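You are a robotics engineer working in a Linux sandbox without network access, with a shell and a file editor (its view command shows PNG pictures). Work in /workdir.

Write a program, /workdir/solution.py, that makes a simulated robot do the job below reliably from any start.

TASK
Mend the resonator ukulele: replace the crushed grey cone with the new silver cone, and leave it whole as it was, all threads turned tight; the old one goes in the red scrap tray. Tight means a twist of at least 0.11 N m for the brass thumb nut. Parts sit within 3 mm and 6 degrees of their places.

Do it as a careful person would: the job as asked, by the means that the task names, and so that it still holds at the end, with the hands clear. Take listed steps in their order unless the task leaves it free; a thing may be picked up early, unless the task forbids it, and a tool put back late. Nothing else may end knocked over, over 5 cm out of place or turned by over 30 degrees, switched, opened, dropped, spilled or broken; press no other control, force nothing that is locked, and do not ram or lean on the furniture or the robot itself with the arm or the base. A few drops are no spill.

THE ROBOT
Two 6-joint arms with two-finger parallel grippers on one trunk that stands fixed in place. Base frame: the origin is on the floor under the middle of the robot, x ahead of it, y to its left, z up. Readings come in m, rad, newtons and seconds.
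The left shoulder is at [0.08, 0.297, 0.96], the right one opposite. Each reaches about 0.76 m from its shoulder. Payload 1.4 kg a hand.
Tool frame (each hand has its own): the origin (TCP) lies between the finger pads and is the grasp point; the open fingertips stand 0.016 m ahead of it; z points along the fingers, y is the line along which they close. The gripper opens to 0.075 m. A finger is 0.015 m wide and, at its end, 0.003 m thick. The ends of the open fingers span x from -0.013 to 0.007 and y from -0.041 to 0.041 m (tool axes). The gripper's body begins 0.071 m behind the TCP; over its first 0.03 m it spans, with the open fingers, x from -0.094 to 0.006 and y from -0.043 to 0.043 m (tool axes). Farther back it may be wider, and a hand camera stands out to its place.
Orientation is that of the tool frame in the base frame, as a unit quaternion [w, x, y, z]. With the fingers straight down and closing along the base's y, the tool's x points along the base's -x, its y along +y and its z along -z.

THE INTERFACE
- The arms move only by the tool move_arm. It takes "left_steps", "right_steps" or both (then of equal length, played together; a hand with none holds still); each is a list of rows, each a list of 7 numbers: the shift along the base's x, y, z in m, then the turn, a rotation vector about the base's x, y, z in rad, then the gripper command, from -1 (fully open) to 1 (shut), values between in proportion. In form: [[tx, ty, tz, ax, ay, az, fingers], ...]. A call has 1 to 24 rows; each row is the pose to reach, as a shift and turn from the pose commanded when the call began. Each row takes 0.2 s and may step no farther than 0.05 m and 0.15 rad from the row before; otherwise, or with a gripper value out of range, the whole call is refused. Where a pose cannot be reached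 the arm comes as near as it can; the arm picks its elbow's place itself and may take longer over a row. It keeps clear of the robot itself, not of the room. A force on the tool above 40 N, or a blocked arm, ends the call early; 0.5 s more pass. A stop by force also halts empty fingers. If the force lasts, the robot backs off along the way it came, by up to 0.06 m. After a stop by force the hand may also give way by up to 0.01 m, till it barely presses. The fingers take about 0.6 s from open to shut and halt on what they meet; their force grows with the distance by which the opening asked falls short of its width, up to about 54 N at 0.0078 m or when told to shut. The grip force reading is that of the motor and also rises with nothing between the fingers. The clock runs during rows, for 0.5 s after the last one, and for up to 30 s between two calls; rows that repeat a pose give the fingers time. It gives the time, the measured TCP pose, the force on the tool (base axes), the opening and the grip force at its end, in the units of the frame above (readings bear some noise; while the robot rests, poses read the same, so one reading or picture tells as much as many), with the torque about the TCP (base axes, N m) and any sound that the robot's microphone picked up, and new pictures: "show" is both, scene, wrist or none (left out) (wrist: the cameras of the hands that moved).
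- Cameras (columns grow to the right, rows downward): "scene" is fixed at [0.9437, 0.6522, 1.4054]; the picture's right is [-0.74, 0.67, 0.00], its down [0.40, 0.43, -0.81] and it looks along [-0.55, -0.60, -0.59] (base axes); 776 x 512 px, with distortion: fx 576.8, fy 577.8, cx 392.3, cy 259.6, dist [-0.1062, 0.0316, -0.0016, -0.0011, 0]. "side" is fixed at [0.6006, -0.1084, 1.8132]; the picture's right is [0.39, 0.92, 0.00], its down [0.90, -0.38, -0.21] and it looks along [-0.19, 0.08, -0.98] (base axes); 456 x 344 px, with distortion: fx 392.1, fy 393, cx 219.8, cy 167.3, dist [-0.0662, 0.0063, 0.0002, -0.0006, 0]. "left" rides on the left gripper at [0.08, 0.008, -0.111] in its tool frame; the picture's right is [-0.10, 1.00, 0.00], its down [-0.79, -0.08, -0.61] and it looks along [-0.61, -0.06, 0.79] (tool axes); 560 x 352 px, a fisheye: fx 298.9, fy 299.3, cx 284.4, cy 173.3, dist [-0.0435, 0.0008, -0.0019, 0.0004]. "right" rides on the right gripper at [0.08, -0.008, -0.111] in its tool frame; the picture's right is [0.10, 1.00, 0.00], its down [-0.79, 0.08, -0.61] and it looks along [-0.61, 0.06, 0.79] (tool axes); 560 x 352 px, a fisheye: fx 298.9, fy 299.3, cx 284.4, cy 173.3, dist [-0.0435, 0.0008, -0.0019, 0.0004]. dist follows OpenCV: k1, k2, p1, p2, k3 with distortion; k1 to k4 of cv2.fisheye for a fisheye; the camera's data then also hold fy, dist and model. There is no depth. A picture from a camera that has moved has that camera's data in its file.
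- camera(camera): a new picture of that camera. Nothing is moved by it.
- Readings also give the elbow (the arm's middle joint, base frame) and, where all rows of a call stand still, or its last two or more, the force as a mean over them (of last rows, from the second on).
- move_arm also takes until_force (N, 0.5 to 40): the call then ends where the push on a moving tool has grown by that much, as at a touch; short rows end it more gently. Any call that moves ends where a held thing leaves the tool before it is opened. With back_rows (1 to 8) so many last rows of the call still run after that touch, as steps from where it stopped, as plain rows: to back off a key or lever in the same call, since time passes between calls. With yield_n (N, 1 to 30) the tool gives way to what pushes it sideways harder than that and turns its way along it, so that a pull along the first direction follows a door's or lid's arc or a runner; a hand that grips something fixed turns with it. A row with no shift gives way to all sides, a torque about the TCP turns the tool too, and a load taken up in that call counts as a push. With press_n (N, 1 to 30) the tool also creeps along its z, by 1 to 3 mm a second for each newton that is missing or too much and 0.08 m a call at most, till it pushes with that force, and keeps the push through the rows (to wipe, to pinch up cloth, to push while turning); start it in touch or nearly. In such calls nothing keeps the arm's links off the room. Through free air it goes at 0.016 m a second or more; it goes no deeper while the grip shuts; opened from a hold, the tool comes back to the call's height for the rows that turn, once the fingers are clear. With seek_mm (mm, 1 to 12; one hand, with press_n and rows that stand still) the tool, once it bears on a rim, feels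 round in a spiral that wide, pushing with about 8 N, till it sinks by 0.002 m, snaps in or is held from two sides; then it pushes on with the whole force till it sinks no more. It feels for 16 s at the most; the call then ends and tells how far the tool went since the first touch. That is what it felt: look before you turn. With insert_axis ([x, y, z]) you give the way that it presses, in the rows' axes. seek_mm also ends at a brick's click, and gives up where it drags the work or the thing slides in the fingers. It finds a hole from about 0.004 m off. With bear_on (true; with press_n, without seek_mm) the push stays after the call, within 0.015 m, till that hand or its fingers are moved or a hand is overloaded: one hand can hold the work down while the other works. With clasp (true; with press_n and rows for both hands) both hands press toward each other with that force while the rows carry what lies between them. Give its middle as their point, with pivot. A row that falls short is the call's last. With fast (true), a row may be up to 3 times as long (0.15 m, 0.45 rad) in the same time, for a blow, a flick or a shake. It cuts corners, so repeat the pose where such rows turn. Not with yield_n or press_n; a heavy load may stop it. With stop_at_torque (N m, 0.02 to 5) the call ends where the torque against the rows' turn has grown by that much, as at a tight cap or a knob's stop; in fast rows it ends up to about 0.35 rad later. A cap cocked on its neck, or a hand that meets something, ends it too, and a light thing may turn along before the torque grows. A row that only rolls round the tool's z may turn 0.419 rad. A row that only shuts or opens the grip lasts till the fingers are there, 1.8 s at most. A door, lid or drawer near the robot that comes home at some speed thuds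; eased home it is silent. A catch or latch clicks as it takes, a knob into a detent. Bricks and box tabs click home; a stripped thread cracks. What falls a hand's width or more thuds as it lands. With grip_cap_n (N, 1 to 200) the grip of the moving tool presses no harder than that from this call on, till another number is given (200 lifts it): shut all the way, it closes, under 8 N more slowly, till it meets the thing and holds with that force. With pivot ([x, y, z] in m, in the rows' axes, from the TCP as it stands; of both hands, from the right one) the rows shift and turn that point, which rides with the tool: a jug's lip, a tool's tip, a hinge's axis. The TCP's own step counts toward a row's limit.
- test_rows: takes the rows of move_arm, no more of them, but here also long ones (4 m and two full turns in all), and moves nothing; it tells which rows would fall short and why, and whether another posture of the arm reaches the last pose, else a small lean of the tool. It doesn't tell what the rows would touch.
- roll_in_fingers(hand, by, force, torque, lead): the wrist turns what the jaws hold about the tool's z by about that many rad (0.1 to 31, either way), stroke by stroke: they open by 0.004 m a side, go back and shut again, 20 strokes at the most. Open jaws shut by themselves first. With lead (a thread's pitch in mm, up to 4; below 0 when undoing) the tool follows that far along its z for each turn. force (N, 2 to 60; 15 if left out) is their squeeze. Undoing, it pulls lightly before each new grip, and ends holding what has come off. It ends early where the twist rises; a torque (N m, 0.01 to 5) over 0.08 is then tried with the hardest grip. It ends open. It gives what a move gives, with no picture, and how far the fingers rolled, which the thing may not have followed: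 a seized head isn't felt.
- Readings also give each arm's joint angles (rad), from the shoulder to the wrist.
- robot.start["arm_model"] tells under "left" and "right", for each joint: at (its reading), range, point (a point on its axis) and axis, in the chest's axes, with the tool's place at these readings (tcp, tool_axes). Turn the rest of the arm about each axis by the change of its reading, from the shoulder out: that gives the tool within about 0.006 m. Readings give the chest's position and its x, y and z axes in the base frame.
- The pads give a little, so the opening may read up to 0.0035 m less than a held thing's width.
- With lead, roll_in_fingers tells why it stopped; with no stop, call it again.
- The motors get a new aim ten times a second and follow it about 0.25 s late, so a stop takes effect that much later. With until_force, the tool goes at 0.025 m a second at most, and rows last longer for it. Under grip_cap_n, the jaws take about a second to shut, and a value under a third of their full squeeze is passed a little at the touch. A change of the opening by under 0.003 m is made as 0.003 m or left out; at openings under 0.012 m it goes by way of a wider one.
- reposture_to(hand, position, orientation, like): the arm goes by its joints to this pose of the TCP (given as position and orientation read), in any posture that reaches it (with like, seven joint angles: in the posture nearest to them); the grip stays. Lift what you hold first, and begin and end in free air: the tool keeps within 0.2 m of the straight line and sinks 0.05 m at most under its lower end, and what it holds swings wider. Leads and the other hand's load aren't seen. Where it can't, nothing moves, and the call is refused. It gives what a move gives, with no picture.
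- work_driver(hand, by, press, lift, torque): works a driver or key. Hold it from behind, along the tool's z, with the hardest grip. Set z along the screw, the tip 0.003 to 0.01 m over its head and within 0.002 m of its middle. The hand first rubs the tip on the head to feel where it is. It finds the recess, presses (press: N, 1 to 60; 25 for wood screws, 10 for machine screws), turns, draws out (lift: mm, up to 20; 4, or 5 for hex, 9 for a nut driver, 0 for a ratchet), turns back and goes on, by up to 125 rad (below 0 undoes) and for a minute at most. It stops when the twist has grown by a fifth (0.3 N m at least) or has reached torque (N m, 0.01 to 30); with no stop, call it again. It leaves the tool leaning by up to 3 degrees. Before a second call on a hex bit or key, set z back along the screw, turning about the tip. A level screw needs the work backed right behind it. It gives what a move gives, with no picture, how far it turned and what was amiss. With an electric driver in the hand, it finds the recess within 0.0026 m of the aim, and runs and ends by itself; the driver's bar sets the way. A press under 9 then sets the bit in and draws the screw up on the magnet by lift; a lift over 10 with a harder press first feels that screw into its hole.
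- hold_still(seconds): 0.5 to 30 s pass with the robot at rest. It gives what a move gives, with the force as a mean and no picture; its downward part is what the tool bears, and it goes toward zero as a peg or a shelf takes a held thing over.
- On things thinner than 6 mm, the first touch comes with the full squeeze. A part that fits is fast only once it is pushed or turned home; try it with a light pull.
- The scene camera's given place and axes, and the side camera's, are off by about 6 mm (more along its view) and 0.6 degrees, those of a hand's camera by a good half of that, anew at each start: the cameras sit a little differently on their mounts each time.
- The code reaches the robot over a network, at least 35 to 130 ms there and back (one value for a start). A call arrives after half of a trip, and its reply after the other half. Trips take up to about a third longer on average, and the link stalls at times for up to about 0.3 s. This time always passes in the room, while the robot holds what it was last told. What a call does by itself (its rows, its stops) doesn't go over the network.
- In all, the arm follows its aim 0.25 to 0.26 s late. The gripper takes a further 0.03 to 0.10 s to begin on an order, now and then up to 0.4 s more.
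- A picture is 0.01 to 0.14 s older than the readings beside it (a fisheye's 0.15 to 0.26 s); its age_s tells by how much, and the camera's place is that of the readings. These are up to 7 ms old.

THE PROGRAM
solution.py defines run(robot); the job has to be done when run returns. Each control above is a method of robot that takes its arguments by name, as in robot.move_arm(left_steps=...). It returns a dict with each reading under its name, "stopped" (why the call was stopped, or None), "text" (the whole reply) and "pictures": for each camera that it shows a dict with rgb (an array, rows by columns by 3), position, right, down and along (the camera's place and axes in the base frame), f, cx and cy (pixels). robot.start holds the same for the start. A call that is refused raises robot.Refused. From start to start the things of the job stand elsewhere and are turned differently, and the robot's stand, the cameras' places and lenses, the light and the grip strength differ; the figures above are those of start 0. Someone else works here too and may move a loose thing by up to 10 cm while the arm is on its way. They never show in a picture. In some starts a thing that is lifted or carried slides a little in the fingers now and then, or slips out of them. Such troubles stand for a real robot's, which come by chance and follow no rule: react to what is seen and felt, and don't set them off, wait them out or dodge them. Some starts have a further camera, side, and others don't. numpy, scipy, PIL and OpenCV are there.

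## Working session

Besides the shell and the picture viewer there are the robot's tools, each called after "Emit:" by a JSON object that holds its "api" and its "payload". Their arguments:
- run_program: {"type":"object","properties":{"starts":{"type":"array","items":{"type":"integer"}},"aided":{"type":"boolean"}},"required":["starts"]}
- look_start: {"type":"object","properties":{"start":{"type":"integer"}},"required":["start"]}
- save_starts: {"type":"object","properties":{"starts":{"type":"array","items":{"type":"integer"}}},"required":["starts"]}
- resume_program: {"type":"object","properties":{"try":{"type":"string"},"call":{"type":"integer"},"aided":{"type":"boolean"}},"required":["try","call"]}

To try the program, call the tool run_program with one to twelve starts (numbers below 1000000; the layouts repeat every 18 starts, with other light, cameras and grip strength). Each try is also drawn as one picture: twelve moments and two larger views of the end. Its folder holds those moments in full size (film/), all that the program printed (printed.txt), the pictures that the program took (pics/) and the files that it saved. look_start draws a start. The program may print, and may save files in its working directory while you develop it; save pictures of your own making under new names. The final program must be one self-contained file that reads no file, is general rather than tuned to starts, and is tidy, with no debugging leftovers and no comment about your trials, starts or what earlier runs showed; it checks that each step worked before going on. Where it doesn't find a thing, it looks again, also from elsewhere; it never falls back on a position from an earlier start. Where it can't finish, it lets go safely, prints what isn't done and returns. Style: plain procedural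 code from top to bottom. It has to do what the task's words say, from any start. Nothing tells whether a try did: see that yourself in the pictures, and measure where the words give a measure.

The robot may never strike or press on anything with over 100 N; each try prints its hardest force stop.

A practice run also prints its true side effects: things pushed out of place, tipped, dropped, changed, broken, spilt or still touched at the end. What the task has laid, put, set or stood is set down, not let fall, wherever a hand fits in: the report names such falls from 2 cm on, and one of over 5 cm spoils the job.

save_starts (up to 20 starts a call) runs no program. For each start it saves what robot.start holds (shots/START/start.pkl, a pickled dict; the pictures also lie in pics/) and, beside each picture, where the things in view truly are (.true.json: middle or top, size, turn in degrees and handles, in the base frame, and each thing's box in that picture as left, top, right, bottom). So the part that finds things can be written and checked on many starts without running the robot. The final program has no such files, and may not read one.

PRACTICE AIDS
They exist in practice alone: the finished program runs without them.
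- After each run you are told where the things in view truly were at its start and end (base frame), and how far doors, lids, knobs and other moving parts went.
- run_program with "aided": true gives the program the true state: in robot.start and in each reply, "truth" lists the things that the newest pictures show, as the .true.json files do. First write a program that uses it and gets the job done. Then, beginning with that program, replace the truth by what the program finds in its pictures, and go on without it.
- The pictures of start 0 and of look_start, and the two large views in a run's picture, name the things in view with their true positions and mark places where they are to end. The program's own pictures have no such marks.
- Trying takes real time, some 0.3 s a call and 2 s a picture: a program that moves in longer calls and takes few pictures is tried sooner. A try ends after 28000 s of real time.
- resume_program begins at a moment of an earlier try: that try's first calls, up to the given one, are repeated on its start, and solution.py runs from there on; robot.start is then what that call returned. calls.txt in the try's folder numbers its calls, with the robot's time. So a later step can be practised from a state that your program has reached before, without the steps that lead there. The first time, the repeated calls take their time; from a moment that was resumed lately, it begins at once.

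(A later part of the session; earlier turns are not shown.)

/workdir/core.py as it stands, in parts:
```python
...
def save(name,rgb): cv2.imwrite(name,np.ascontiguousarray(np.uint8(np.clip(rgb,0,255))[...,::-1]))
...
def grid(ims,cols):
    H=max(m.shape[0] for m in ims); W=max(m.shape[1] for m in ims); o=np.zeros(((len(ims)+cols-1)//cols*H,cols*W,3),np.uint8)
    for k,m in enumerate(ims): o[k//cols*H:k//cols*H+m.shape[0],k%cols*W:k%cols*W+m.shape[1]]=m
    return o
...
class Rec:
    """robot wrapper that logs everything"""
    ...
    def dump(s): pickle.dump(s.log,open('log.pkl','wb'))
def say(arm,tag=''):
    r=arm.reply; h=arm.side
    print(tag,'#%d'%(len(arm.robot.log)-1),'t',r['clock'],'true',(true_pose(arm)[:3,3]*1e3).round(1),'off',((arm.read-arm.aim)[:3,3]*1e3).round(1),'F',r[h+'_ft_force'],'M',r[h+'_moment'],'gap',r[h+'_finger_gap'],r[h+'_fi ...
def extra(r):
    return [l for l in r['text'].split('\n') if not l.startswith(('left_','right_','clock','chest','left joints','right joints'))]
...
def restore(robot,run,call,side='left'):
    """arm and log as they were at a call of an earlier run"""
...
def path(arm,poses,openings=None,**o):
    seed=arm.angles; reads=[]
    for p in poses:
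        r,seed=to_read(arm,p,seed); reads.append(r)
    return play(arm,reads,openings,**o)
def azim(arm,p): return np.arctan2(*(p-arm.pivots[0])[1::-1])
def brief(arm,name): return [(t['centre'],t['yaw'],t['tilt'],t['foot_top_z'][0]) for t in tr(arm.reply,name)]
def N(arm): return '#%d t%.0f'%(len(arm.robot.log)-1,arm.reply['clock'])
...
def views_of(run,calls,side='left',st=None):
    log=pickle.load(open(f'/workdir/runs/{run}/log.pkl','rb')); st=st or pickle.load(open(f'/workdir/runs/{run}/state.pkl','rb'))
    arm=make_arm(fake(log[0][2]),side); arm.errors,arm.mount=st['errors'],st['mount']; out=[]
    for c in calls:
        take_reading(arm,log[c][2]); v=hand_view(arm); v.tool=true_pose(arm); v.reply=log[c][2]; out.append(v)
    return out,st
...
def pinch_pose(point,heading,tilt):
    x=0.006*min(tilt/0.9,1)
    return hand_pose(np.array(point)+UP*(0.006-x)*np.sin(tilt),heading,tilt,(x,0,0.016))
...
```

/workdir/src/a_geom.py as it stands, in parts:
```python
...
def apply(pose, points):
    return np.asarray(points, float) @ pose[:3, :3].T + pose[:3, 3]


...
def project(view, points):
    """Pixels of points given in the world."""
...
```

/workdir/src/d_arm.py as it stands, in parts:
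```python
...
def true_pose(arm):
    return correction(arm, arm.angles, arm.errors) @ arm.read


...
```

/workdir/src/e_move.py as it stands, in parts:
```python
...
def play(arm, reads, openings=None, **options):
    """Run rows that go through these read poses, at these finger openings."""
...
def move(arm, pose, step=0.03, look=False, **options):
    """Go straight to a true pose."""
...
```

```bash
cd /workdir; cut -c1-200 runs/013*/printed.txt | head -30
```

```text
   fix nut #186 t428 0.83 35 [-2.47 -0.05 -0.    0.   -0.   -0.  ]
   exact #188 t430 [-0.1   0.29 -1.06  0.14  0.08  0.36]
   fix nut #188 t430 0.92 36 [ 0.14 -1.04  0.03 -0.   -0.01 -0.  ]
   fix nut #189 t431 0.88 22 [-0.26  0.6  -0.03 -0.   -0.   -0.  ]
[   1.16   -0.1    17.62    4.45 -170.03   -0.63]
   fix held #191 t436 0.44 11 [ 0.33  0.23  0.01 -0.    0.    0.  ]
   fix body #191 t436 0.97 180 [-1.1  -1.97 -1.84 -0.25  0.16 -0.06]
   fix held #192 t438 0.52 13 [-0.88 -0.01 -0.05 -0.    0.   -0.  ]
   fix body #192 t438 0.88 176 [-0.5  -0.26 -0.2  -0.02  0.06 -0.  ]
nut hover #192 t438
   exact #194 t439 [ 0.07 -0.05  0.79 -0.09 -0.17  0.18]
nut over #194 t439 [-0.08 -0.07  5.79 -0.16  0.1   0.18]
nut down #195 t441 [-1.14  0.6   0.39 -0.16  0.44  0.1 ] [-0.8, 0.5, 12.4] [([0.332, 0.22, 0.81], 90.0, 0, 0.805), ([0.487, 0.316, 0.744], 161.0, 0, 0.74), ([0.528, 0.316, 0.744], 107.0, 0, 0.74)]
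0 #196 t444 M [-0.01, 0.07, 0.05] F [2.4, -0.6, 5.8] 0.015 17.9 [([0.332, 0.22, 0.809], -135.0, 0, 0.805)] [([0.366, 0.102, 0.774], -74.0, 0, 0.74)] []
1 #198 t448 M [-0.05, -0.09, 0.03] F [-0.9, -0.6, 0.0] 0.015 16.8 [([0.332, 0.22, 0.809], 2.0, 0, 0.804)] [([0.366, 0.102, 0.774], -74.0, 0, 0.74)] []
2 #200 t454 M [-0.04, -0.07, 0.01] F [-1.9, -0.3, 0.5] 0.0152 17.5 [([0.332, 0.22, 0.808], 138.0, 0, 0.804)] [([0.366, 0.102, 0.774], -74.0, 0, 0.74)] []
3 #202 t458 M [0.03, 0.08, 0.0] F [0.4, -0.9, 1.8] 0.0152 16.8 [([0.333, 0.22, 0.808], -85.0, 0, 0.803)] [([0.366, 0.102, 0.774], -74.0, 0, 0.74)] []
4 #204 t464 M [0.0, 0.05, -0.02] F [0.1, -1.6, 1.2] 0.0152 16.6 [([0.333, 0.22, 0.807], 57.0, 0, 0.803)] [([0.366, 0.102, 0.774], -74.0, 0, 0.74)] []
5 #206 t469 M [-0.01, 0.0, -0.03] F [0.1, -0.8, 1.4] 0.015 15.9 [([0.333, 0.22, 0.807], -162.0, 0, 0.802)] [([0.366, 0.103, 0.774], -74.0, 0, 0.74)] []
6 #208 t474 M [-0.05, 0.0, 0.04] F [1.4, 0.1, 1.7] 0.0145 9.7 [([0.333, 0.22, 0.806], -15.0, 0, 0.802)] [([0.366, 0.103, 0.774], -74.0, 0, 0.74)] []
7 #210 t479 M [-0.03, 0.08, 0.03] F [0.0, -0.6, 1.7] 0.0143 12.3 [([0.333, 0.22, 0.806], 121.0, 0, 0.801)] [([0.367, 0.103, 0.774], -74.0, 0, 0.74)] []
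8 #212 t484 M [-0.07, -0.07, 0.04] F [-1.0, -0.1, 0.0] 0.0143 12.1 [([0.333, 0.22, 0.805], -104.0, 0, 0.801)] [([0.367, 0.103, 0.774], -74.0, 0, 0.74)] []
9 #214 t489 M [-0.01, -0.03, 0.08] F [0.2, -0.8, 1.2] 0.0143 12.5 [([0.333, 0.221, 0.805], 77.0, 0, 0.8)] [([0.367, 0.103, 0.774], -74.0, 0, 0.74)] []
10 #216 t494 M [-0.01, -0.01, -0.07] F [-1.2, 0.4, -0.2] 0.0145 15.8 [([0.333, 0.221, 0.805], 69.0, 0, 0.8)] [([0.367, 0.103, 0.774], -74.0, 0, 0.74)] []
    Mz [0.0, 0.01, 0.0, 0.0, -0.03]
11 #223 t504 M [-0.02, -0.03, -0.02] F [-1.2, 0.6, -0.4] 0.0145 18.2 [([0.333, 0.221, 0.805], 67.0, 0, 0.8)] [([0.367, 0.103, 0.774], -74.0, 0, 0.74)] []
    Mz [-0.07, -0.01, 0.03, 0.0, -0.04]
12 #230 t515 M [-0.05, -0.07, 0.01] F [-0.5, -0.6, 0.0] 0.0147 17.2 [([0.334, 0.221, 0.805], 66.0, 0, 0.8)] [([0.367, 0.103, 0.774], -74.0, 0, 0.74)] []
    Mz [-0.01, 0.0, -0.03, -0.01, -0.02]
13 #237 t525 M [0.0, 0.03, 0.02] F [1.0, -1.0, 0.9] 0.0147 16.9 [([0.334, 0.221, 0.805], 66.0, 0, 0.8)] [([0.367, 0.103, 0.774], -74.0, 0, 0.74)] []
```

```bash
cd /workdir; tail -2 runs/013*/calls.txt; cat > solution.py <<'EOF'
import sys; sys.path.insert(0,'/workdir')
from core import *
def run(robot):
    robot=Rec(robot)
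    try: go(robot)
    finally: robot.dump()
def go(robot):
    arm,st=restore(robot,'013_start10',243); B=st['B5']; tilt=10*DEG
    p=apply(B,STUDS[0]); az=azim(arm,p)
    P=lambda h: pinch_pose(apply(B,STUDS[0]+UP*0.003),az+h,tilt)
    h=1.8
    for op,ths in ((0.013,(0.04,0.08,0.12,0.16)),(0.0115,(0.12,0.16,0.2)),(0.010,(0.16,0.2,0.26)),(0.0,(0.2,0.26,0.32,0.4))):
        for th in ths:
            if h<0.6 or th==ths[0]:
                play(arm,[arm.aim]*2,[0.023]*2); h=1.2; move(arm,P(h))
                play(arm,[arm.aim]*3,[op]*3)
            else:
                play(arm,[arm.aim]*2,[0.023]*2); play(arm,[arm.aim]*3,[op]*3)
            path(arm,[P(h-0.04*i) for i in range(1,11)],stop_at_torque=th,show='wrist')
            h1=np.arctan2(-true_pose(arm)[0,1],true_pose(arm)[1,1])-az
            print(op,th,N(arm),'turned %.3f'%(h-h1),arm.reply['stopped'],'M',arm.reply['left_moment'],arm.gap,arm.reply['left_finger_force'],brief(arm,'nut')[0][1],brief(arm,'body')[0][:2],extra(arm.reply)); h=h1
            if not arm.reply['stopped']: break
EOF
```

```text
242 530.4 s hold_still
243 532.8 s move_arm
```

Emit:
{"api": "resume_program", "payload": {"try": "013_start10", "call": 243, "aided": true}}

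```text
start 10: the program ran to its end; ended at 604 s after 46 calls; force stops 0; side effects: ru nut0 is still touched; picture: runs/014_start10/film.png
truly, at the start (base frame, m): teal resonator ukulele body middle [0.366, 0.102, 0.774], turned -74.0 degrees; new silver cone middle [0.325, 0.389, 0.758], turned -98.0 degrees; round wooden bridge middle [0.356, 0.138, 0.813], turned -74.0 degrees; silver cover plate middle [0.356, 0.138, 0.813], turned -74.0 degrees; brass thumb nut middle [0.332, 0.22, 0.805], turned -74.0 degrees; brass thumb nut middle [0.434, 0.104, 0.805], turned -74.0 degrees; brass thumb nut middle [0.309, 0.067, 0.805], turned -74.0 degrees; crushed grey cone middle [0.356, 0.138, 0.792], turned -74.0 degrees; scrap top [0.345, -0.202, 0.744], turned -89.0 degrees; red scrap tray middle [0.345, -0.202, 0.754], turned -89.0 degrees; polishing cloth middle [0.544, 0.43, 0.76], its own corners [[0.553, 0.39, 0.741], [0.618, 0.45, 0.741], [0.565, 0.371, 0.765], [0.422, 0.464, 0.741]], 22% lying open; brass baseplate middle [0.5, -0.202, 0.747], turned -90.0 degrees; wound coil middle [0.585, -0.192, 0.746], turned -90.0 degrees
truly, at the end (base frame, m): teal resonator ukulele body middle [0.367, 0.103, 0.774], turned -74.0 degrees; new silver cone middle [0.357, 0.14, 0.792], turned -148.0 degrees; round wooden bridge middle [0.357, 0.14, 0.813], turned -74.0 degrees; silver cover plate middle [0.357, 0.139, 0.813], turned -74.0 degrees; brass thumb nut middle [0.333, 0.221, 0.805], turned 46.0 degrees; brass thumb nut middle [0.487, 0.316, 0.744], turned 161.0 degrees; brass thumb nut middle [0.528, 0.316, 0.744], turned 107.0 degrees; crushed grey cone middle [0.345, -0.19, 0.762], turned -105.0 degrees; scrap top [0.345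, -0.202, 0.744], turned -89.0 degrees; steel pole piece middle [0.484, -0.491, 0.759], turned -90.0 degrees; steel pole piece middle [0.484, -0.525, 0.759], turned -90.0 degrees; steel pole piece middle [0.484, -0.559, 0.759], turned -90.0 degrees; steel pole piece middle [0.52, -0.491, 0.759], turned -90.0 degrees; polishing cloth middle [0.544, 0.43, 0.76], its own corners [[0.553, 0.39, 0.741], [0.618, 0.45, 0.741], [0.565, 0.371, 0.765], [0.422, 0.464, 0.741]], 22% lying open; red scrap tray middle [0.345, -0.202, 0.754], turned -89.0 degrees; steel pole piece middle [0.52, -0.525, 0.759], turned -90.0 degrees
d in row 3 (left hand): the torque grew by the amount asked; the commanded pose is now the measured one']
0.0115 0.2 #266 t569 turned 0.374 None M [-0.02, -0.04, 0.09] 0.015 27.6 64.0 ([0.367, 0.103, 0.774], -74.0) []
0.01 0.16 #270 t575 turned 0.214 stopped in row 7 (left hand): the torque grew by the amount asked; the commanded pose is now the measured one M [-0.03, -0.02, -0.07] 0.0139 32.3 64.0 ([0.367, 0.103, 0.774], -74.0) ['stopped in row 7 (left hand): the torque grew by the amount asked; the commanded pose is now the measured one']
0.01 0.2 #273 t579 turned 0.022 stopped in row 3 (left hand): the torque grew by the amount asked; the commanded pose is now the measured one M [-0.1, -0.04, 0.04] 0.0139 34.2 63.0 ([0.367, 0.103, 0.774], -74.0) ['stopped in row 3 (left hand): the torque grew by the amount asked; the commanded pose is now the measured one']
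0.01 0.26 #276 t584 turned 0.137 stopped in row 6 (left hand): the torque grew by the amount asked; the commanded pose is now the measured one M [0.07, -0.03, 0.0] 0.0141 34.8 57.0 ([0.367, 0.103, 0.774], -74.0) ['stopped in row 6 (left hand): the torque grew by the amount asked; the commanded pose is now the measured one']
0.0 0.2 #280 t588 turned 0.042 stopped in row 3 (left hand): the torque grew by the amount asked; the commanded pose is now the measured one M [0.03, 0.09, -0.05] 0.0145 59.3 58.0 ([0.367, 0.103, 0.774], -74.0) ['stopped in row 3 (left hand): the torque grew by the amount asked; the commanded pose is now the measured one']
0.0 0.26 #283 t594 turned 0.283 stopped in row 9 (left hand): the torque grew by the amount asked; the commanded pose is now the measured one M [0.04, -0.03, 0.0] 0.0136 58.6 57.0 ([0.367, 0.103, 0.774], -74.0) ['stopped in row 9 (left hand): the torque grew by the amount asked; the commanded pose is now the measured one']
0.0 0.32 #286 t598 turned 0.042 stopped in row 3 (left hand): the torque grew by the amount asked; the commanded pose is now the measured one M [-0.05, 0.02, -0.01] 0.0136 58.5 55.0 ([0.367, 0.103, 0.774], -74.0) ['stopped in row 3 (left hand): the torque grew by the amount asked; the commanded pose is now the measured one']
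0.0 0.4 #289 t604 turned 0.190 stopped in row 7 (left hand): the torque grew by the amount asked; the commanded pose is now the measured one M [0.19, -0.04, 0.1] 0.0139 58.7 46.0 ([0.367, 0.103, 0.774], -74.0) ['stopped in row 7 (left hand): the torque grew by the amount asked; the commanded pose is now the measured one']
```

```bash
cd /workdir; cut -c1-250 runs/014*/printed.txt | head -30
```

```text
0.013 0.04 #247 t539 turned 0.150 stopped in row 6 (left hand): the torque grew by the amount asked; the commanded pose is now the measured one M [0.06, 0.01, 0.0] 0.0143 10.6 66.0 ([0.367, 0.103, 0.774], -74.0) ['stopped in row 6 (left hand): the to
0.013 0.08 #250 t543 turned 0.026 stopped in row 3 (left hand): the torque grew by the amount asked; the commanded pose is now the measured one M [0.02, 0.06, -0.03] 0.0143 13.1 66.0 ([0.367, 0.103, 0.774], -74.0) ['stopped in row 3 (left hand): the 
0.013 0.12 #253 t547 turned 0.030 stopped in row 3 (left hand): the torque grew by the amount asked; the commanded pose is now the measured one M [0.07, -0.05, 0.01] 0.0143 12.3 66.0 ([0.367, 0.103, 0.774], -74.0) ['stopped in row 3 (left hand): the 
0.013 0.16 #256 t553 turned 0.378 None M [0.0, 0.0, 0.11] 0.0152 20.3 66.0 ([0.367, 0.103, 0.774], -74.0) []
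0.0115 0.12 #260 t559 turned 0.191 stopped in row 6 (left hand): the torque grew by the amount asked; the commanded pose is now the measured one M [0.01, 0.02, -0.07] 0.0141 20.2 66.0 ([0.367, 0.103, 0.774], -74.0) ['stopped in row 6 (left hand): the
0.0115 0.16 #263 t563 turned 0.043 stopped in row 3 (left hand): the torque grew by the amount asked; the commanded pose is now the measured one M [0.0, 0.02, -0.01] 0.0143 23.1 65.0 ([0.367, 0.103, 0.774], -74.0) ['stopped in row 3 (left hand): the 
0.0115 0.2 #266 t569 turned 0.374 None M [-0.02, -0.04, 0.09] 0.015 27.6 64.0 ([0.367, 0.103, 0.774], -74.0) []
0.01 0.16 #270 t575 turned 0.214 stopped in row 7 (left hand): the torque grew by the amount asked; the commanded pose is now the measured one M [-0.03, -0.02, -0.07] 0.0139 32.3 64.0 ([0.367, 0.103, 0.774], -74.0) ['stopped in row 7 (left hand): the
0.01 0.2 #273 t579 turned 0.022 stopped in row 3 (left hand): the torque grew by the amount asked; the commanded pose is now the measured one M [-0.1, -0.04, 0.04] 0.0139 34.2 63.0 ([0.367, 0.103, 0.774], -74.0) ['stopped in row 3 (left hand): the to
0.01 0.26 #276 t584 turned 0.137 stopped in row 6 (left hand): the torque grew by the amount asked; the commanded pose is now the measured one M [0.07, -0.03, 0.0] 0.0141 34.8 57.0 ([0.367, 0.103, 0.774], -74.0) ['stopped in row 6 (left hand): the to
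0.0 0.2 #280 t588 turned 0.042 stopped in row 3 (left hand): the torque grew by the amount asked; the commanded pose is now the measured one M [0.03, 0.09, -0.05] 0.0145 59.3 58.0 ([0.367, 0.103, 0.774], -74.0) ['stopped in row 3 (left hand): the tor
0.0 0.26 #283 t594 turned 0.283 stopped in row 9 (left hand): the torque grew by the amount asked; the commanded pose is now the measured one M [0.04, -0.03, 0.0] 0.0136 58.6 57.0 ([0.367, 0.103, 0.774], -74.0) ['stopped in row 9 (left hand): the tor
0.0 0.32 #286 t598 turned 0.042 stopped in row 3 (left hand): the torque grew by the amount asked; the commanded pose is now the measured one M [-0.05, 0.02, -0.01] 0.0136 58.5 55.0 ([0.367, 0.103, 0.774], -74.0) ['stopped in row 3 (left hand): the t
0.0 0.4 #289 t604 turned 0.190 stopped in row 7 (left hand): the torque grew by the amount asked; the commanded pose is now the measured one M [0.19, -0.04, 0.1] 0.0139 58.7 46.0 ([0.367, 0.103, 0.774], -74.0) ['stopped in row 7 (left hand): the torq
```

```bash
cd /workdir
cat > solution.py <<'EOF'
import sys; sys.path.insert(0,'/workdir')
from core import *
def run(robot):
    robot=Rec(robot)
    try: go(robot)
    finally: robot.dump()
def go(robot):
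    arm,st=restore(robot,'013_start10',243); B=st['B5']; tilt=10*DEG
    p=apply(B,STUDS[0]); az=azim(arm,p)
    P=lambda h,z=0.003: pinch_pose(apply(B,STUDS[0]+UP*z),az+h,tilt)
    hd=lambda: np.arctan2(-true_pose(arm)[0,1],true_pose(arm)[1,1])-az
    move(arm,P(1.9,0.05))
    for tilt in (10*DEG,35*DEG):
      for sp in (0.05,0.12):
        for th in (0.05,0.1,0.18):
            move(arm,P(0.6,0.05)); path(arm,[P(0.6-sp*i,0.05) for i in range(1,11)],stop_at_torque=th)
            print(round(tilt/DEG),sp,th,'turned %.2f'%(0.6-hd()),bool(arm.reply['stopped']))
            if not arm.reply['stopped']: break
    tilt=10*DEG; move(arm,P(1.5,0.05)); move(arm,P(1.5)); h=1.5
    play(arm,[arm.aim]*3,[0]*3,grip_cap_n=35); say(arm)
    for th,sp in ((0.18,0.12),(0.18,0.05),(5,0.1)):
        path(arm,[P(h-sp*i) for i in range(1,8)],stop_at_torque=th,show='wrist'); print(th,'turned %.3f'%(h-hd()),bool(arm.reply['stopped']),arm.reply['left_moment'],arm.reply['left_finger_force'],brief(arm,'nut')[0][1],brief(arm,'body')[0][:2],extra(arm.reply)[-1:]); h=hd()
    play(arm,[arm.aim]*3,[0]*3,grip_cap_n=200)
    for k in range(2):
        path(arm,[P(h-0.1*i) for i in range(1,9)],show='wrist'); print('full turned %.3f'%(h-hd()),arm.reply['left_moment'],arm.reply['left_finger_force'],brief(arm,'nut')[0][1],brief(arm,'body')[0][:2],extra(arm.reply)); h=hd()
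EOF
```

```text
(no output)
```

Emit:
{"api": "resume_program", "payload": {"try": "013_start10", "call": 243, "aided": true}}

```text
start 10: the program ran to its end; ended at 571 s after 18 calls; force stops 0; side effects: ru nut0 is still touched; picture: runs/015_start10/film.png
truly, at the start (base frame, m): teal resonator ukulele body middle [0.366, 0.102, 0.774], turned -74.0 degrees; new silver cone middle [0.325, 0.389, 0.758], turned -98.0 degrees; round wooden bridge middle [0.356, 0.138, 0.813], turned -74.0 degrees; silver cover plate middle [0.356, 0.138, 0.813], turned -74.0 degrees; brass thumb nut middle [0.332, 0.22, 0.805], turned -74.0 degrees; brass thumb nut middle [0.434, 0.104, 0.805], turned -74.0 degrees; brass thumb nut middle [0.309, 0.067, 0.805], turned -74.0 degrees; crushed grey cone middle [0.356, 0.138, 0.792], turned -74.0 degrees; scrap top [0.345, -0.202, 0.744], turned -89.0 degrees; red scrap tray middle [0.345, -0.202, 0.754], turned -89.0 degrees; polishing cloth middle [0.544, 0.43, 0.76], its own corners [[0.553, 0.39, 0.741], [0.618, 0.45, 0.741], [0.565, 0.371, 0.765], [0.422, 0.464, 0.741]], 22% lying open; brass baseplate middle [0.5, -0.202, 0.747], turned -90.0 degrees; wound coil middle [0.585, -0.192, 0.746], turned -90.0 degrees
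truly, at the end (base frame, m): teal resonator ukulele body middle [0.367, 0.103, 0.774], turned -74.0 degrees; new silver cone middle [0.357, 0.139, 0.792], turned -148.0 degrees; round wooden bridge middle [0.357, 0.14, 0.813], turned -74.0 degrees; silver cover plate middle [0.357, 0.139, 0.813], turned -75.0 degrees; brass thumb nut middle [0.334, 0.221, 0.805], turned 34.0 degrees; brass thumb nut middle [0.487, 0.316, 0.744], turned 161.0 degrees; brass thumb nut middle [0.528, 0.316, 0.744], turned 107.0 degrees; crushed grey cone middle [0.345, -0.19, 0.762], turned -105.0 degrees; scrap top [0.345, -0.202, 0.744], turned -89.0 degrees; steel pole piece middle [0.484, -0.491, 0.759], turned -90.0 degrees; steel pole piece middle [0.484, -0.525, 0.759], turned -90.0 degrees; polishing cloth middle [0.544, 0.43, 0.76], its own corners [[0.553, 0.39, 0.741], [0.618, 0.45, 0.741], [0.565, 0.371, 0.765], [0.422, 0.464, 0.741]], 22% lying open; steel pole piece middle [0.484, -0.559, 0.759], turned -90.0 degrees; steel pole piece middle [0.52, -0.491, 0.759], turned -90.0 degrees; red scrap tray middle [0.345, -0.202, 0.754], turned -89.0 degrees; steel pole piece middle [0.52, -0.525, 0.759], turned -90.0 degrees
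10 0.05 0.05 turned 0.49 False
10 0.12 0.05 turned 1.19 False
35 0.05 0.05 turned 0.49 False
35 0.12 0.05 turned 1.19 False
 #255 t 559.9 true [324.  222.8 819.5] off [-0.6 -0.4  1.6] F [0.1, 0.2, 4.5] M [-0.01, 0.03, 0.02] gap 0.015 34.9  []
0.18 turned 0.527 True [-0.05, 0.02, -0.12] 30.4 61.0 ([0.367, 0.103, 0.774], -74.0) ['stopped in row 6 (left hand): the torque grew by the amount asked; the commanded pose is now the measured one']
0.18 turned 0.041 True [-0.04, 0.04, -0.02] 34.8 61.0 ([0.367, 0.103, 0.774], -74.0) ['stopped in row 3 (left hand): the torque grew by the amount asked; the commanded pose is now the measured one']
5 turned 0.680 False [0.02, 0.03, 0.09] 34.4 52.0 ([0.367, 0.103, 0.774], -74.0) []
full turned 0.733 [-0.05, 0.11, 0.43] 59.2 35.0 ([0.367, 0.103, 0.774], -74.0) []
full turned 0.808 [0.05, 0.02, 0.4] 58.6 34.0 ([0.367, 0.103, 0.774], -74.0) []
```

```bash
cd /workdir; cut -c1-250 runs/015*/printed.txt | head -30
```

```text
10 0.05 0.05 turned 0.49 False
10 0.12 0.05 turned 1.19 False
35 0.05 0.05 turned 0.49 False
35 0.12 0.05 turned 1.19 False
 #255 t 559.9 true [324.  222.8 819.5] off [-0.6 -0.4  1.6] F [0.1, 0.2, 4.5] M [-0.01, 0.03, 0.02] gap 0.015 34.9  []
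0.18 turned 0.527 True [-0.05, 0.02, -0.12] 30.4 61.0 ([0.367, 0.103, 0.774], -74.0) ['stopped in row 6 (left hand): the torque grew by the amount asked; the commanded pose is now the measured one']
0.18 turned 0.041 True [-0.04, 0.04, -0.02] 34.8 61.0 ([0.367, 0.103, 0.774], -74.0) ['stopped in row 3 (left hand): the torque grew by the amount asked; the commanded pose is now the measured one']
5 turned 0.680 False [0.02, 0.03, 0.09] 34.4 52.0 ([0.367, 0.103, 0.774], -74.0) []
full turned 0.733 [-0.05, 0.11, 0.43] 59.2 35.0 ([0.367, 0.103, 0.774], -74.0) []
full turned 0.808 [0.05, 0.02, 0.4] 58.6 34.0 ([0.367, 0.103, 0.774], -74.0) []
```

```bash
cd /workdir
cat > t17.py <<'EOF'
from core import *
V,st=views_of('013_start10',[189,191,192,195,196,200,206,214]); ims=[];l=[]
for v in V:
    u=(project(v,apply(v.tool,[0,0,0.016]))).astype(int); c=lambda a: cv2.resize(np.uint8(np.clip(a,0,255))[u[1]-40:u[1]+40,u[0]-40:u[0]+40],None,fx=5,fy=5,interpolation=cv2.INTER_CUBIC)
    ims.append(c(v.lens['rgb']*(0.6+0.4*v.clear[...,None]))); l.append(c(np.repeat(v.layers[BRASS][...,None],3,2)*2.5+30))
save('v/a.png',grid(ims[:4]+l[:4]+ims[4:]+l[4:],4))
EOF
python3 t17.py
```

```text
(no output)
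```

View /workdir/v/a.png

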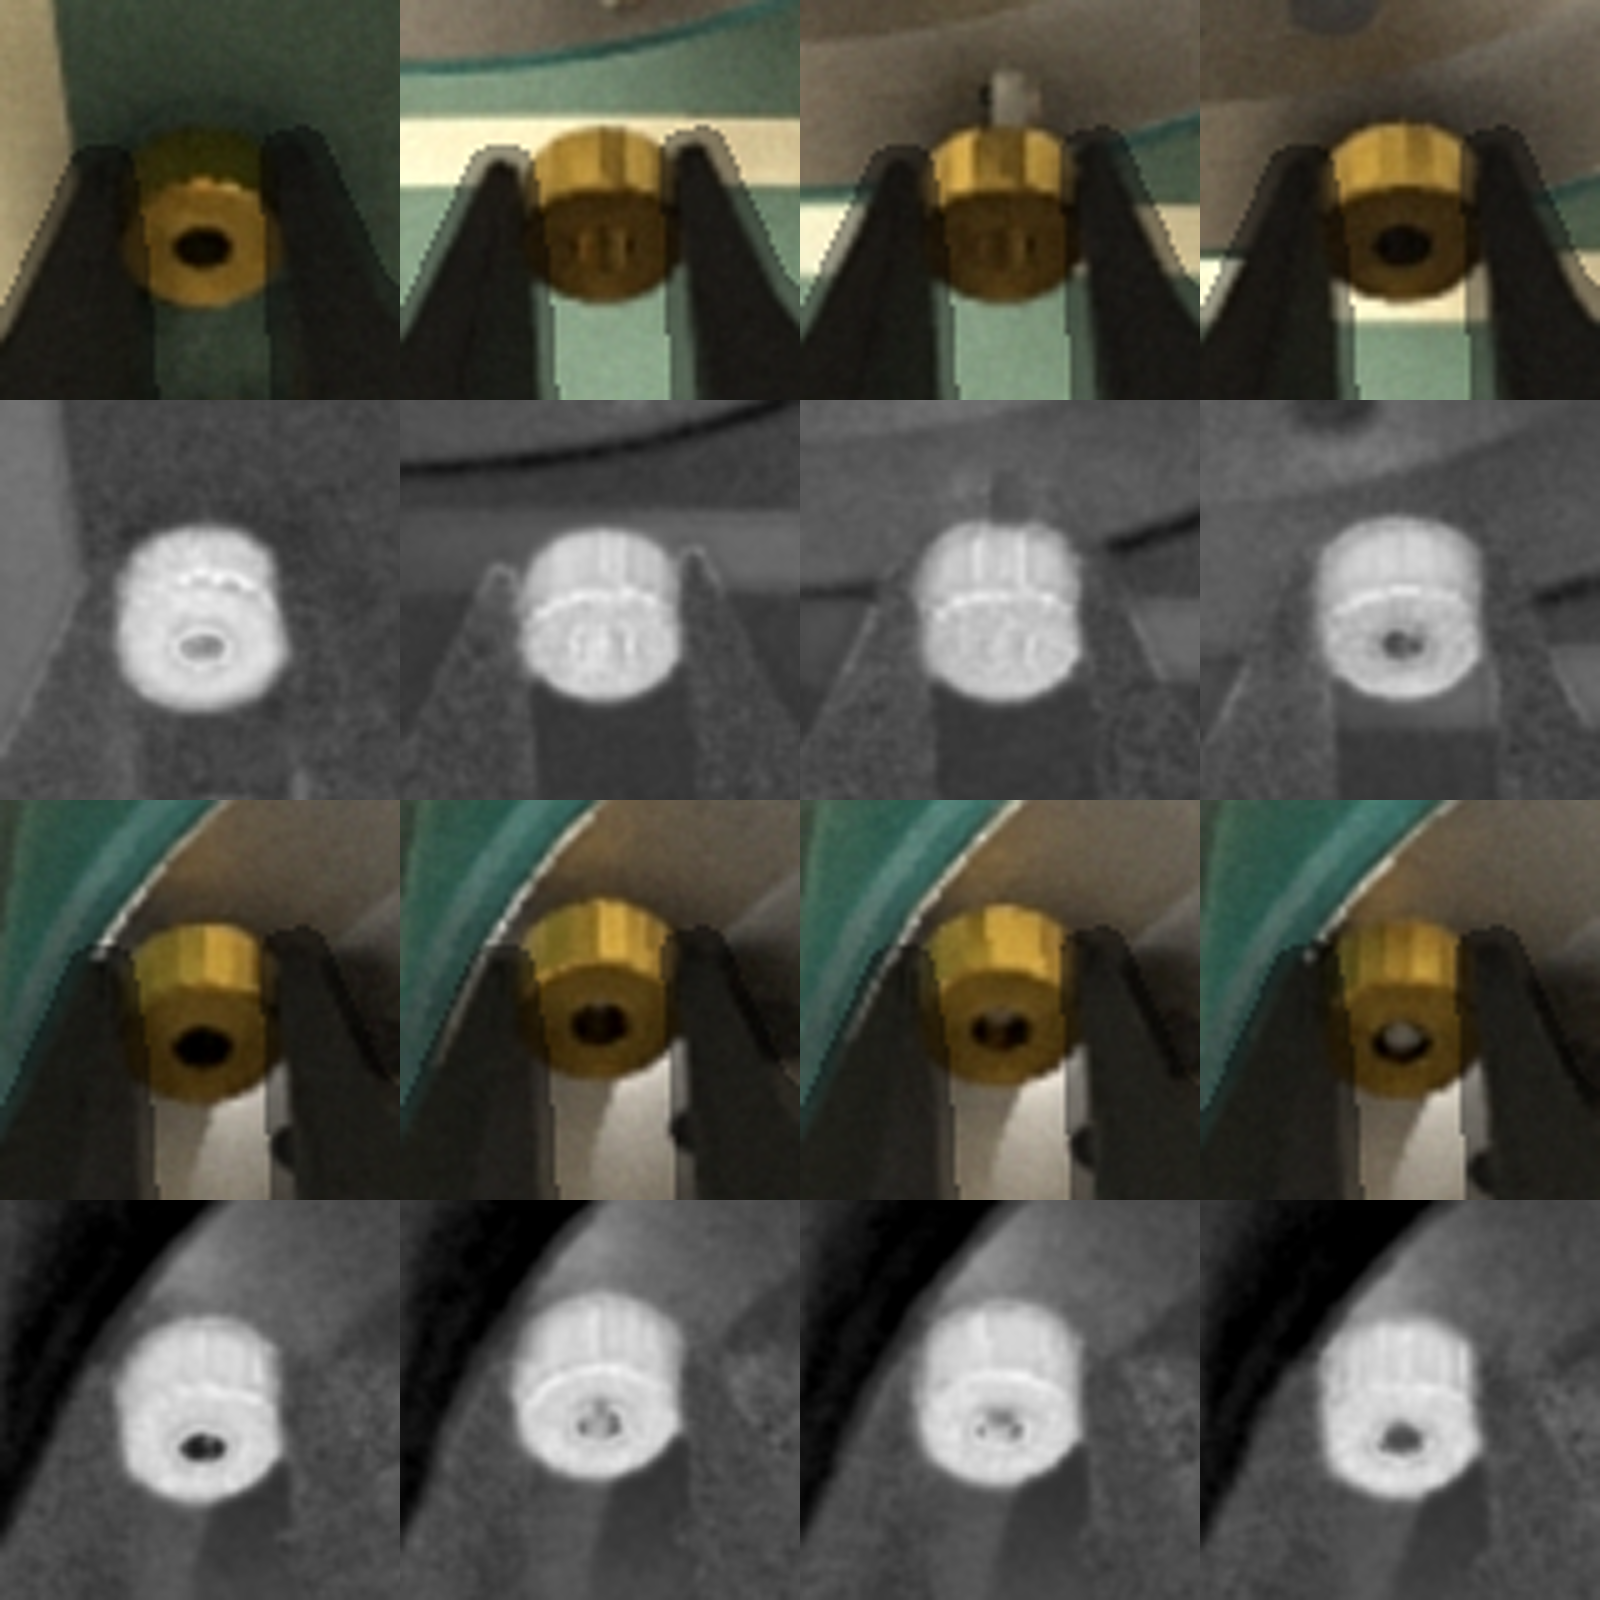

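```bash
cd /workdir && ls && wc -l src/* core.py && cat src/a_geom.py src/b_parts.py
```

```text
V.pkl
__pycache__
core.py
crop.py
dev.py
dots.pkl
lib0.py
meas.py
mont.py
pics
runs
shots
solution.py
src
start0
summ.py
t1.py
t10.py
t11.py
t12.py
t13.py
t14.py
t15.py
t16.py
t17.py
t2.py
t3.py
t4.py
t5.py
t6.py
t7.py
t8.py
t9.py
v
   91 src/a_geom.py
   83 src/b_parts.py
  133 src/c_vision.py
  126 src/d_arm.py
   43 src/e_move.py
  105 core.py
  581 total
from types import SimpleNamespace

import cv2
import numpy as np
from numpy.linalg import inv, norm
from scipy.ndimage import map_coordinates
from scipy.optimize import least_squares
from scipy.spatial.transform import Rotation

MM = 0.001
DEG = np.pi / 180
UP = np.array([0.0, 0.0, 1.0])


class Trouble(Exception):
    """A step could not be done."""


# ---------------------------------------------------------------- poses and cameras

def rigid(turn=np.eye(3), place=(0, 0, 0)):
    pose = np.eye(4)
    pose[:3, :3], pose[:3, 3] = turn, place
    return pose


def rot(vector):
    return cv2.Rodrigues(np.array(vector, float))[0]


def rotvec(turn):
    return Rotation.from_matrix(turn).as_rotvec()


def twist(x):
    return rigid(rot(x[3:6]), x[:3])


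def untwist(pose):
    return np.r_[pose[:3, 3], rotvec(pose[:3, :3])]


def level(x, y, z, yaw=0.0):
    return rigid(rot(UP * yaw), (x, y, z))


def raised(pose, height):
    return level(0, 0, height) @ pose


def apply(pose, points):
    return np.asarray(points, float) @ pose[:3, :3].T + pose[:3, 3]


def yaw_of(pose):
    return np.arctan2(pose[1, 0], pose[0, 0])


def slant_of(pose):
    return np.arccos(np.clip(pose[2, 2], -1, 1))


def wrap(angle):
    return (angle + np.pi) % (2 * np.pi) - np.pi


def squared_up(axes):
    u, _, v = np.linalg.svd(axes)
    return u @ v


def camera_pose(picture):
    return rigid(squared_up(np.c_[picture['right'], picture['down'], picture['along']]), picture['position'])


def project(view, points):
    """Pixels of points given in the world."""
    lens, k = view.lens, view.lens['dist']
    x, y, z = np.moveaxis((points - view.pose[:3, 3]) @ view.pose[:3, :3], -1, 0)
    if lens['model'] == 'fisheye':
        r = np.hypot(x, y) + 1e-12
        t = np.minimum(np.arctan2(r, z), 1.6)
        s = t * np.polyval([k[3], k[2], k[1], k[0], 1], t * t) / r
        u, v = x * s, y * s
    else:
        x, y = x / np.maximum(z, MM), y / np.maximum(z, MM)
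        r2 = np.minimum(x * x + y * y, 1.5)
        s = np.polyval([k[4], k[1], k[0], 1], r2)
        u = x * s + 2 * k[2] * x * y + k[3] * (r2 + 2 * x * x)
        v = y * s + 2 * k[3] * x * y + k[2] * (r2 + 2 * y * y)
    return np.stack([lens['f'] * u + lens['cx'], lens['fy'] * v + lens['cy']], -1)


# ---------------------------------------------------------------- the parts' shapes
# An outline is rows of: point, direction along it, colour layer, the sign of that layer's rise outward,
# and from where the edge shows (1: from outside only, -1: from inside only, 0: from everywhere).

LIGHT, GREEN, YELLOW, TEAL, BRASS = range(5)
TABLE = 0.740
DECK = TABLE + 58 * MM


def ring(x, y, z, radius, count, layer, sign, arc=(0, 360)):
    a = np.interp(np.arange(count) + 0.5, [0, count], arc) * DEG
    cos, sin, one = np.cos(a), np.sin(a), np.ones(count)
    return np.c_[(x + radius * cos) * MM, (y + radius * sin) * MM, z * MM * one, -sin, cos, 0 * one,
                 layer * one, sign * one, 0 * one]


def stroke(start, end, count, layer, sign):
    start, step = np.array(start, float), np.subtract(end, start)
    points = start + step * ((np.arange(count) + 0.5) / count)[:, None]
    return np.c_[points * MM, np.tile([*(step / norm(step)), layer, sign, 0], (count, 1))]


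def prism(top, depth):
    """The silhouette of an upright wall that reaches depth millimetres down from the outline top."""
    return np.vstack([top + [0, 0, 0, 0, 0, 0, 0, 0, -1], top + [0, 0, -depth * MM, 0, 0, 0, 0, 0, 1]])


def box(x, y, z, spacing, layer, sign):
    corners = np.array([(x, -y, z), (x, y, z), (-x, y, z), (-x, -y, z), (x, -y, z)])
    return np.vstack([stroke(a, b, max(2, int(norm(b - a) / spacing)), layer, sign)
                      for a, b in zip(corners, corners[1:])])


def plate_dots():
    dots = []
    for radius, height, phase, size in ((64, 4.3, 0, 3.6), (52, 7.0, 7.5, 2.8), (41, 9.5, 0, 2.1)):
        for angle in (np.arange(24) * 15 + phase) * DEG:
            x, y = radius * np.cos(angle), radius * np.sin(angle)
            if abs(x) > 12 or radius > 60:
                dots.append(ring(x, y, 0, size, 6, LIGHT, 1))
                dots[-1][:, 2] = height * MM - 0.225 * (norm(dots[-1][:, :2], axis=1) - radius * MM)
    return np.vstack(dots)


def finger_outline(gap):
    """The fingers' edges as the hand's camera sees them, in the tool's frame."""
    edges = []
    for side in (1, -1):
        for start, end, count in (((-9.6, 0, 12), (-33.0, 1.0, -15), 14), ((6, 6.4, -4), (6, 3.3, 13), 8),
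                                  ((6, 17.7, -35), (6, 7.7, -11), 12), ((2, 0, 16), (-4, 0, 16), 3),
                                  ((6, 1.7, 16), (6, 0.7, 16), 1)):
            ends = [(x, side * (gap / MM / 2 + y), z) for x, y, z in (start, end)]
            edges.append(stroke(*ends, count, LIGHT, side))
    return np.vstack(edges)


def finger_blocks(gap):
    """Convex blocks that hold the fingers and the front of the gripper, in the tool's frame."""
    tip = [(6, 0, 16), (6, 3, 16), (-6, 0, 16), (-6, 3, 16), (6, 0, -8), (6, 7, -8), (-27, 0, -8), (-27, 7, -8)]
    root = tip[4:] + [(6, 0, -55), (6, 26, -55), (-68, 0, -55), (-68, 26, -55)]
    blocks = [(np.array(block) * MM + [0, gap / 2, 0]) * [1, side, 1] for block in (tip, root) for side in (1, -1)]
    return blocks + [np.array([(x, y, z) for x in (6, -94) for y in (-60, 0, 60) for z in (-56, -100)]) * MM]


# The body's frame is on its deck, in the middle of the well, x toward the neck; the seated plate shares it.
STUDS = np.array([[np.cos(a * DEG), np.sin(a * DEG), 0] for a in (180, 50, -50)]) * 85 * MM
DOTS = plate_dots()
PLATE = np.vstack([DOTS, ring(0, 0, 1.7, 94.3, 72, GREEN, 1), ring(0, 0, 11.4, 27.7, 24, LIGHT, 1)])
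SOUND_HOLES = np.vstack([ring(130, y, 0.2, 11, 24, LIGHT, 1) for y in (38, -38)])
SIDES = prism(np.vstack([ring(0, 0, -1, 99.3, 48, TEAL, -1, (55, 305)), ring(102, 0, -1, 71.1, 12, TEAL, -1, (15, 95)),
                         ring(102, 0, -1, 71.1, 12, TEAL, -1, (-95, -15))]), 56)
BODY = np.vstack([SOUND_HOLES, SIDES[SIDES[:, 8] < 0], ring(0, 0, 0, 76.6, 96, TEAL, 1)])
COVERED_BODY = np.vstack([PLATE, SOUND_HOLES])
NUTS_ON = np.vstack([ring(x / MM, y / MM, 10.3, 7.8, 16, YELLOW, -1) for x, y, _ in STUDS])
WHOLE = np.vstack([COVERED_BODY, NUTS_ON])

# A loose part's frame is in the middle of its underside.
NUT = np.vstack([prism(ring(0, 0, 8.6, 7.9, 32, BRASS, -1), 8.2), ring(0, 0, 9, 2.8, 10, LIGHT, 1)])
BRIDGE = np.vstack([prism(ring(0, 0, 7.7, 22, 48, LIGHT, 1), 7.4), box(1.9, 19, 16, 2, LIGHT, -1)])
HUB = ring(0, 0, 31, 11.8, 32, LIGHT, 0)
CONE = np.vstack([ring(0, 0, 0.5, 75.4, 96, GREEN, 1), ring(0, 0, 0.5, 70, 48, LIGHT, 0), HUB])
```

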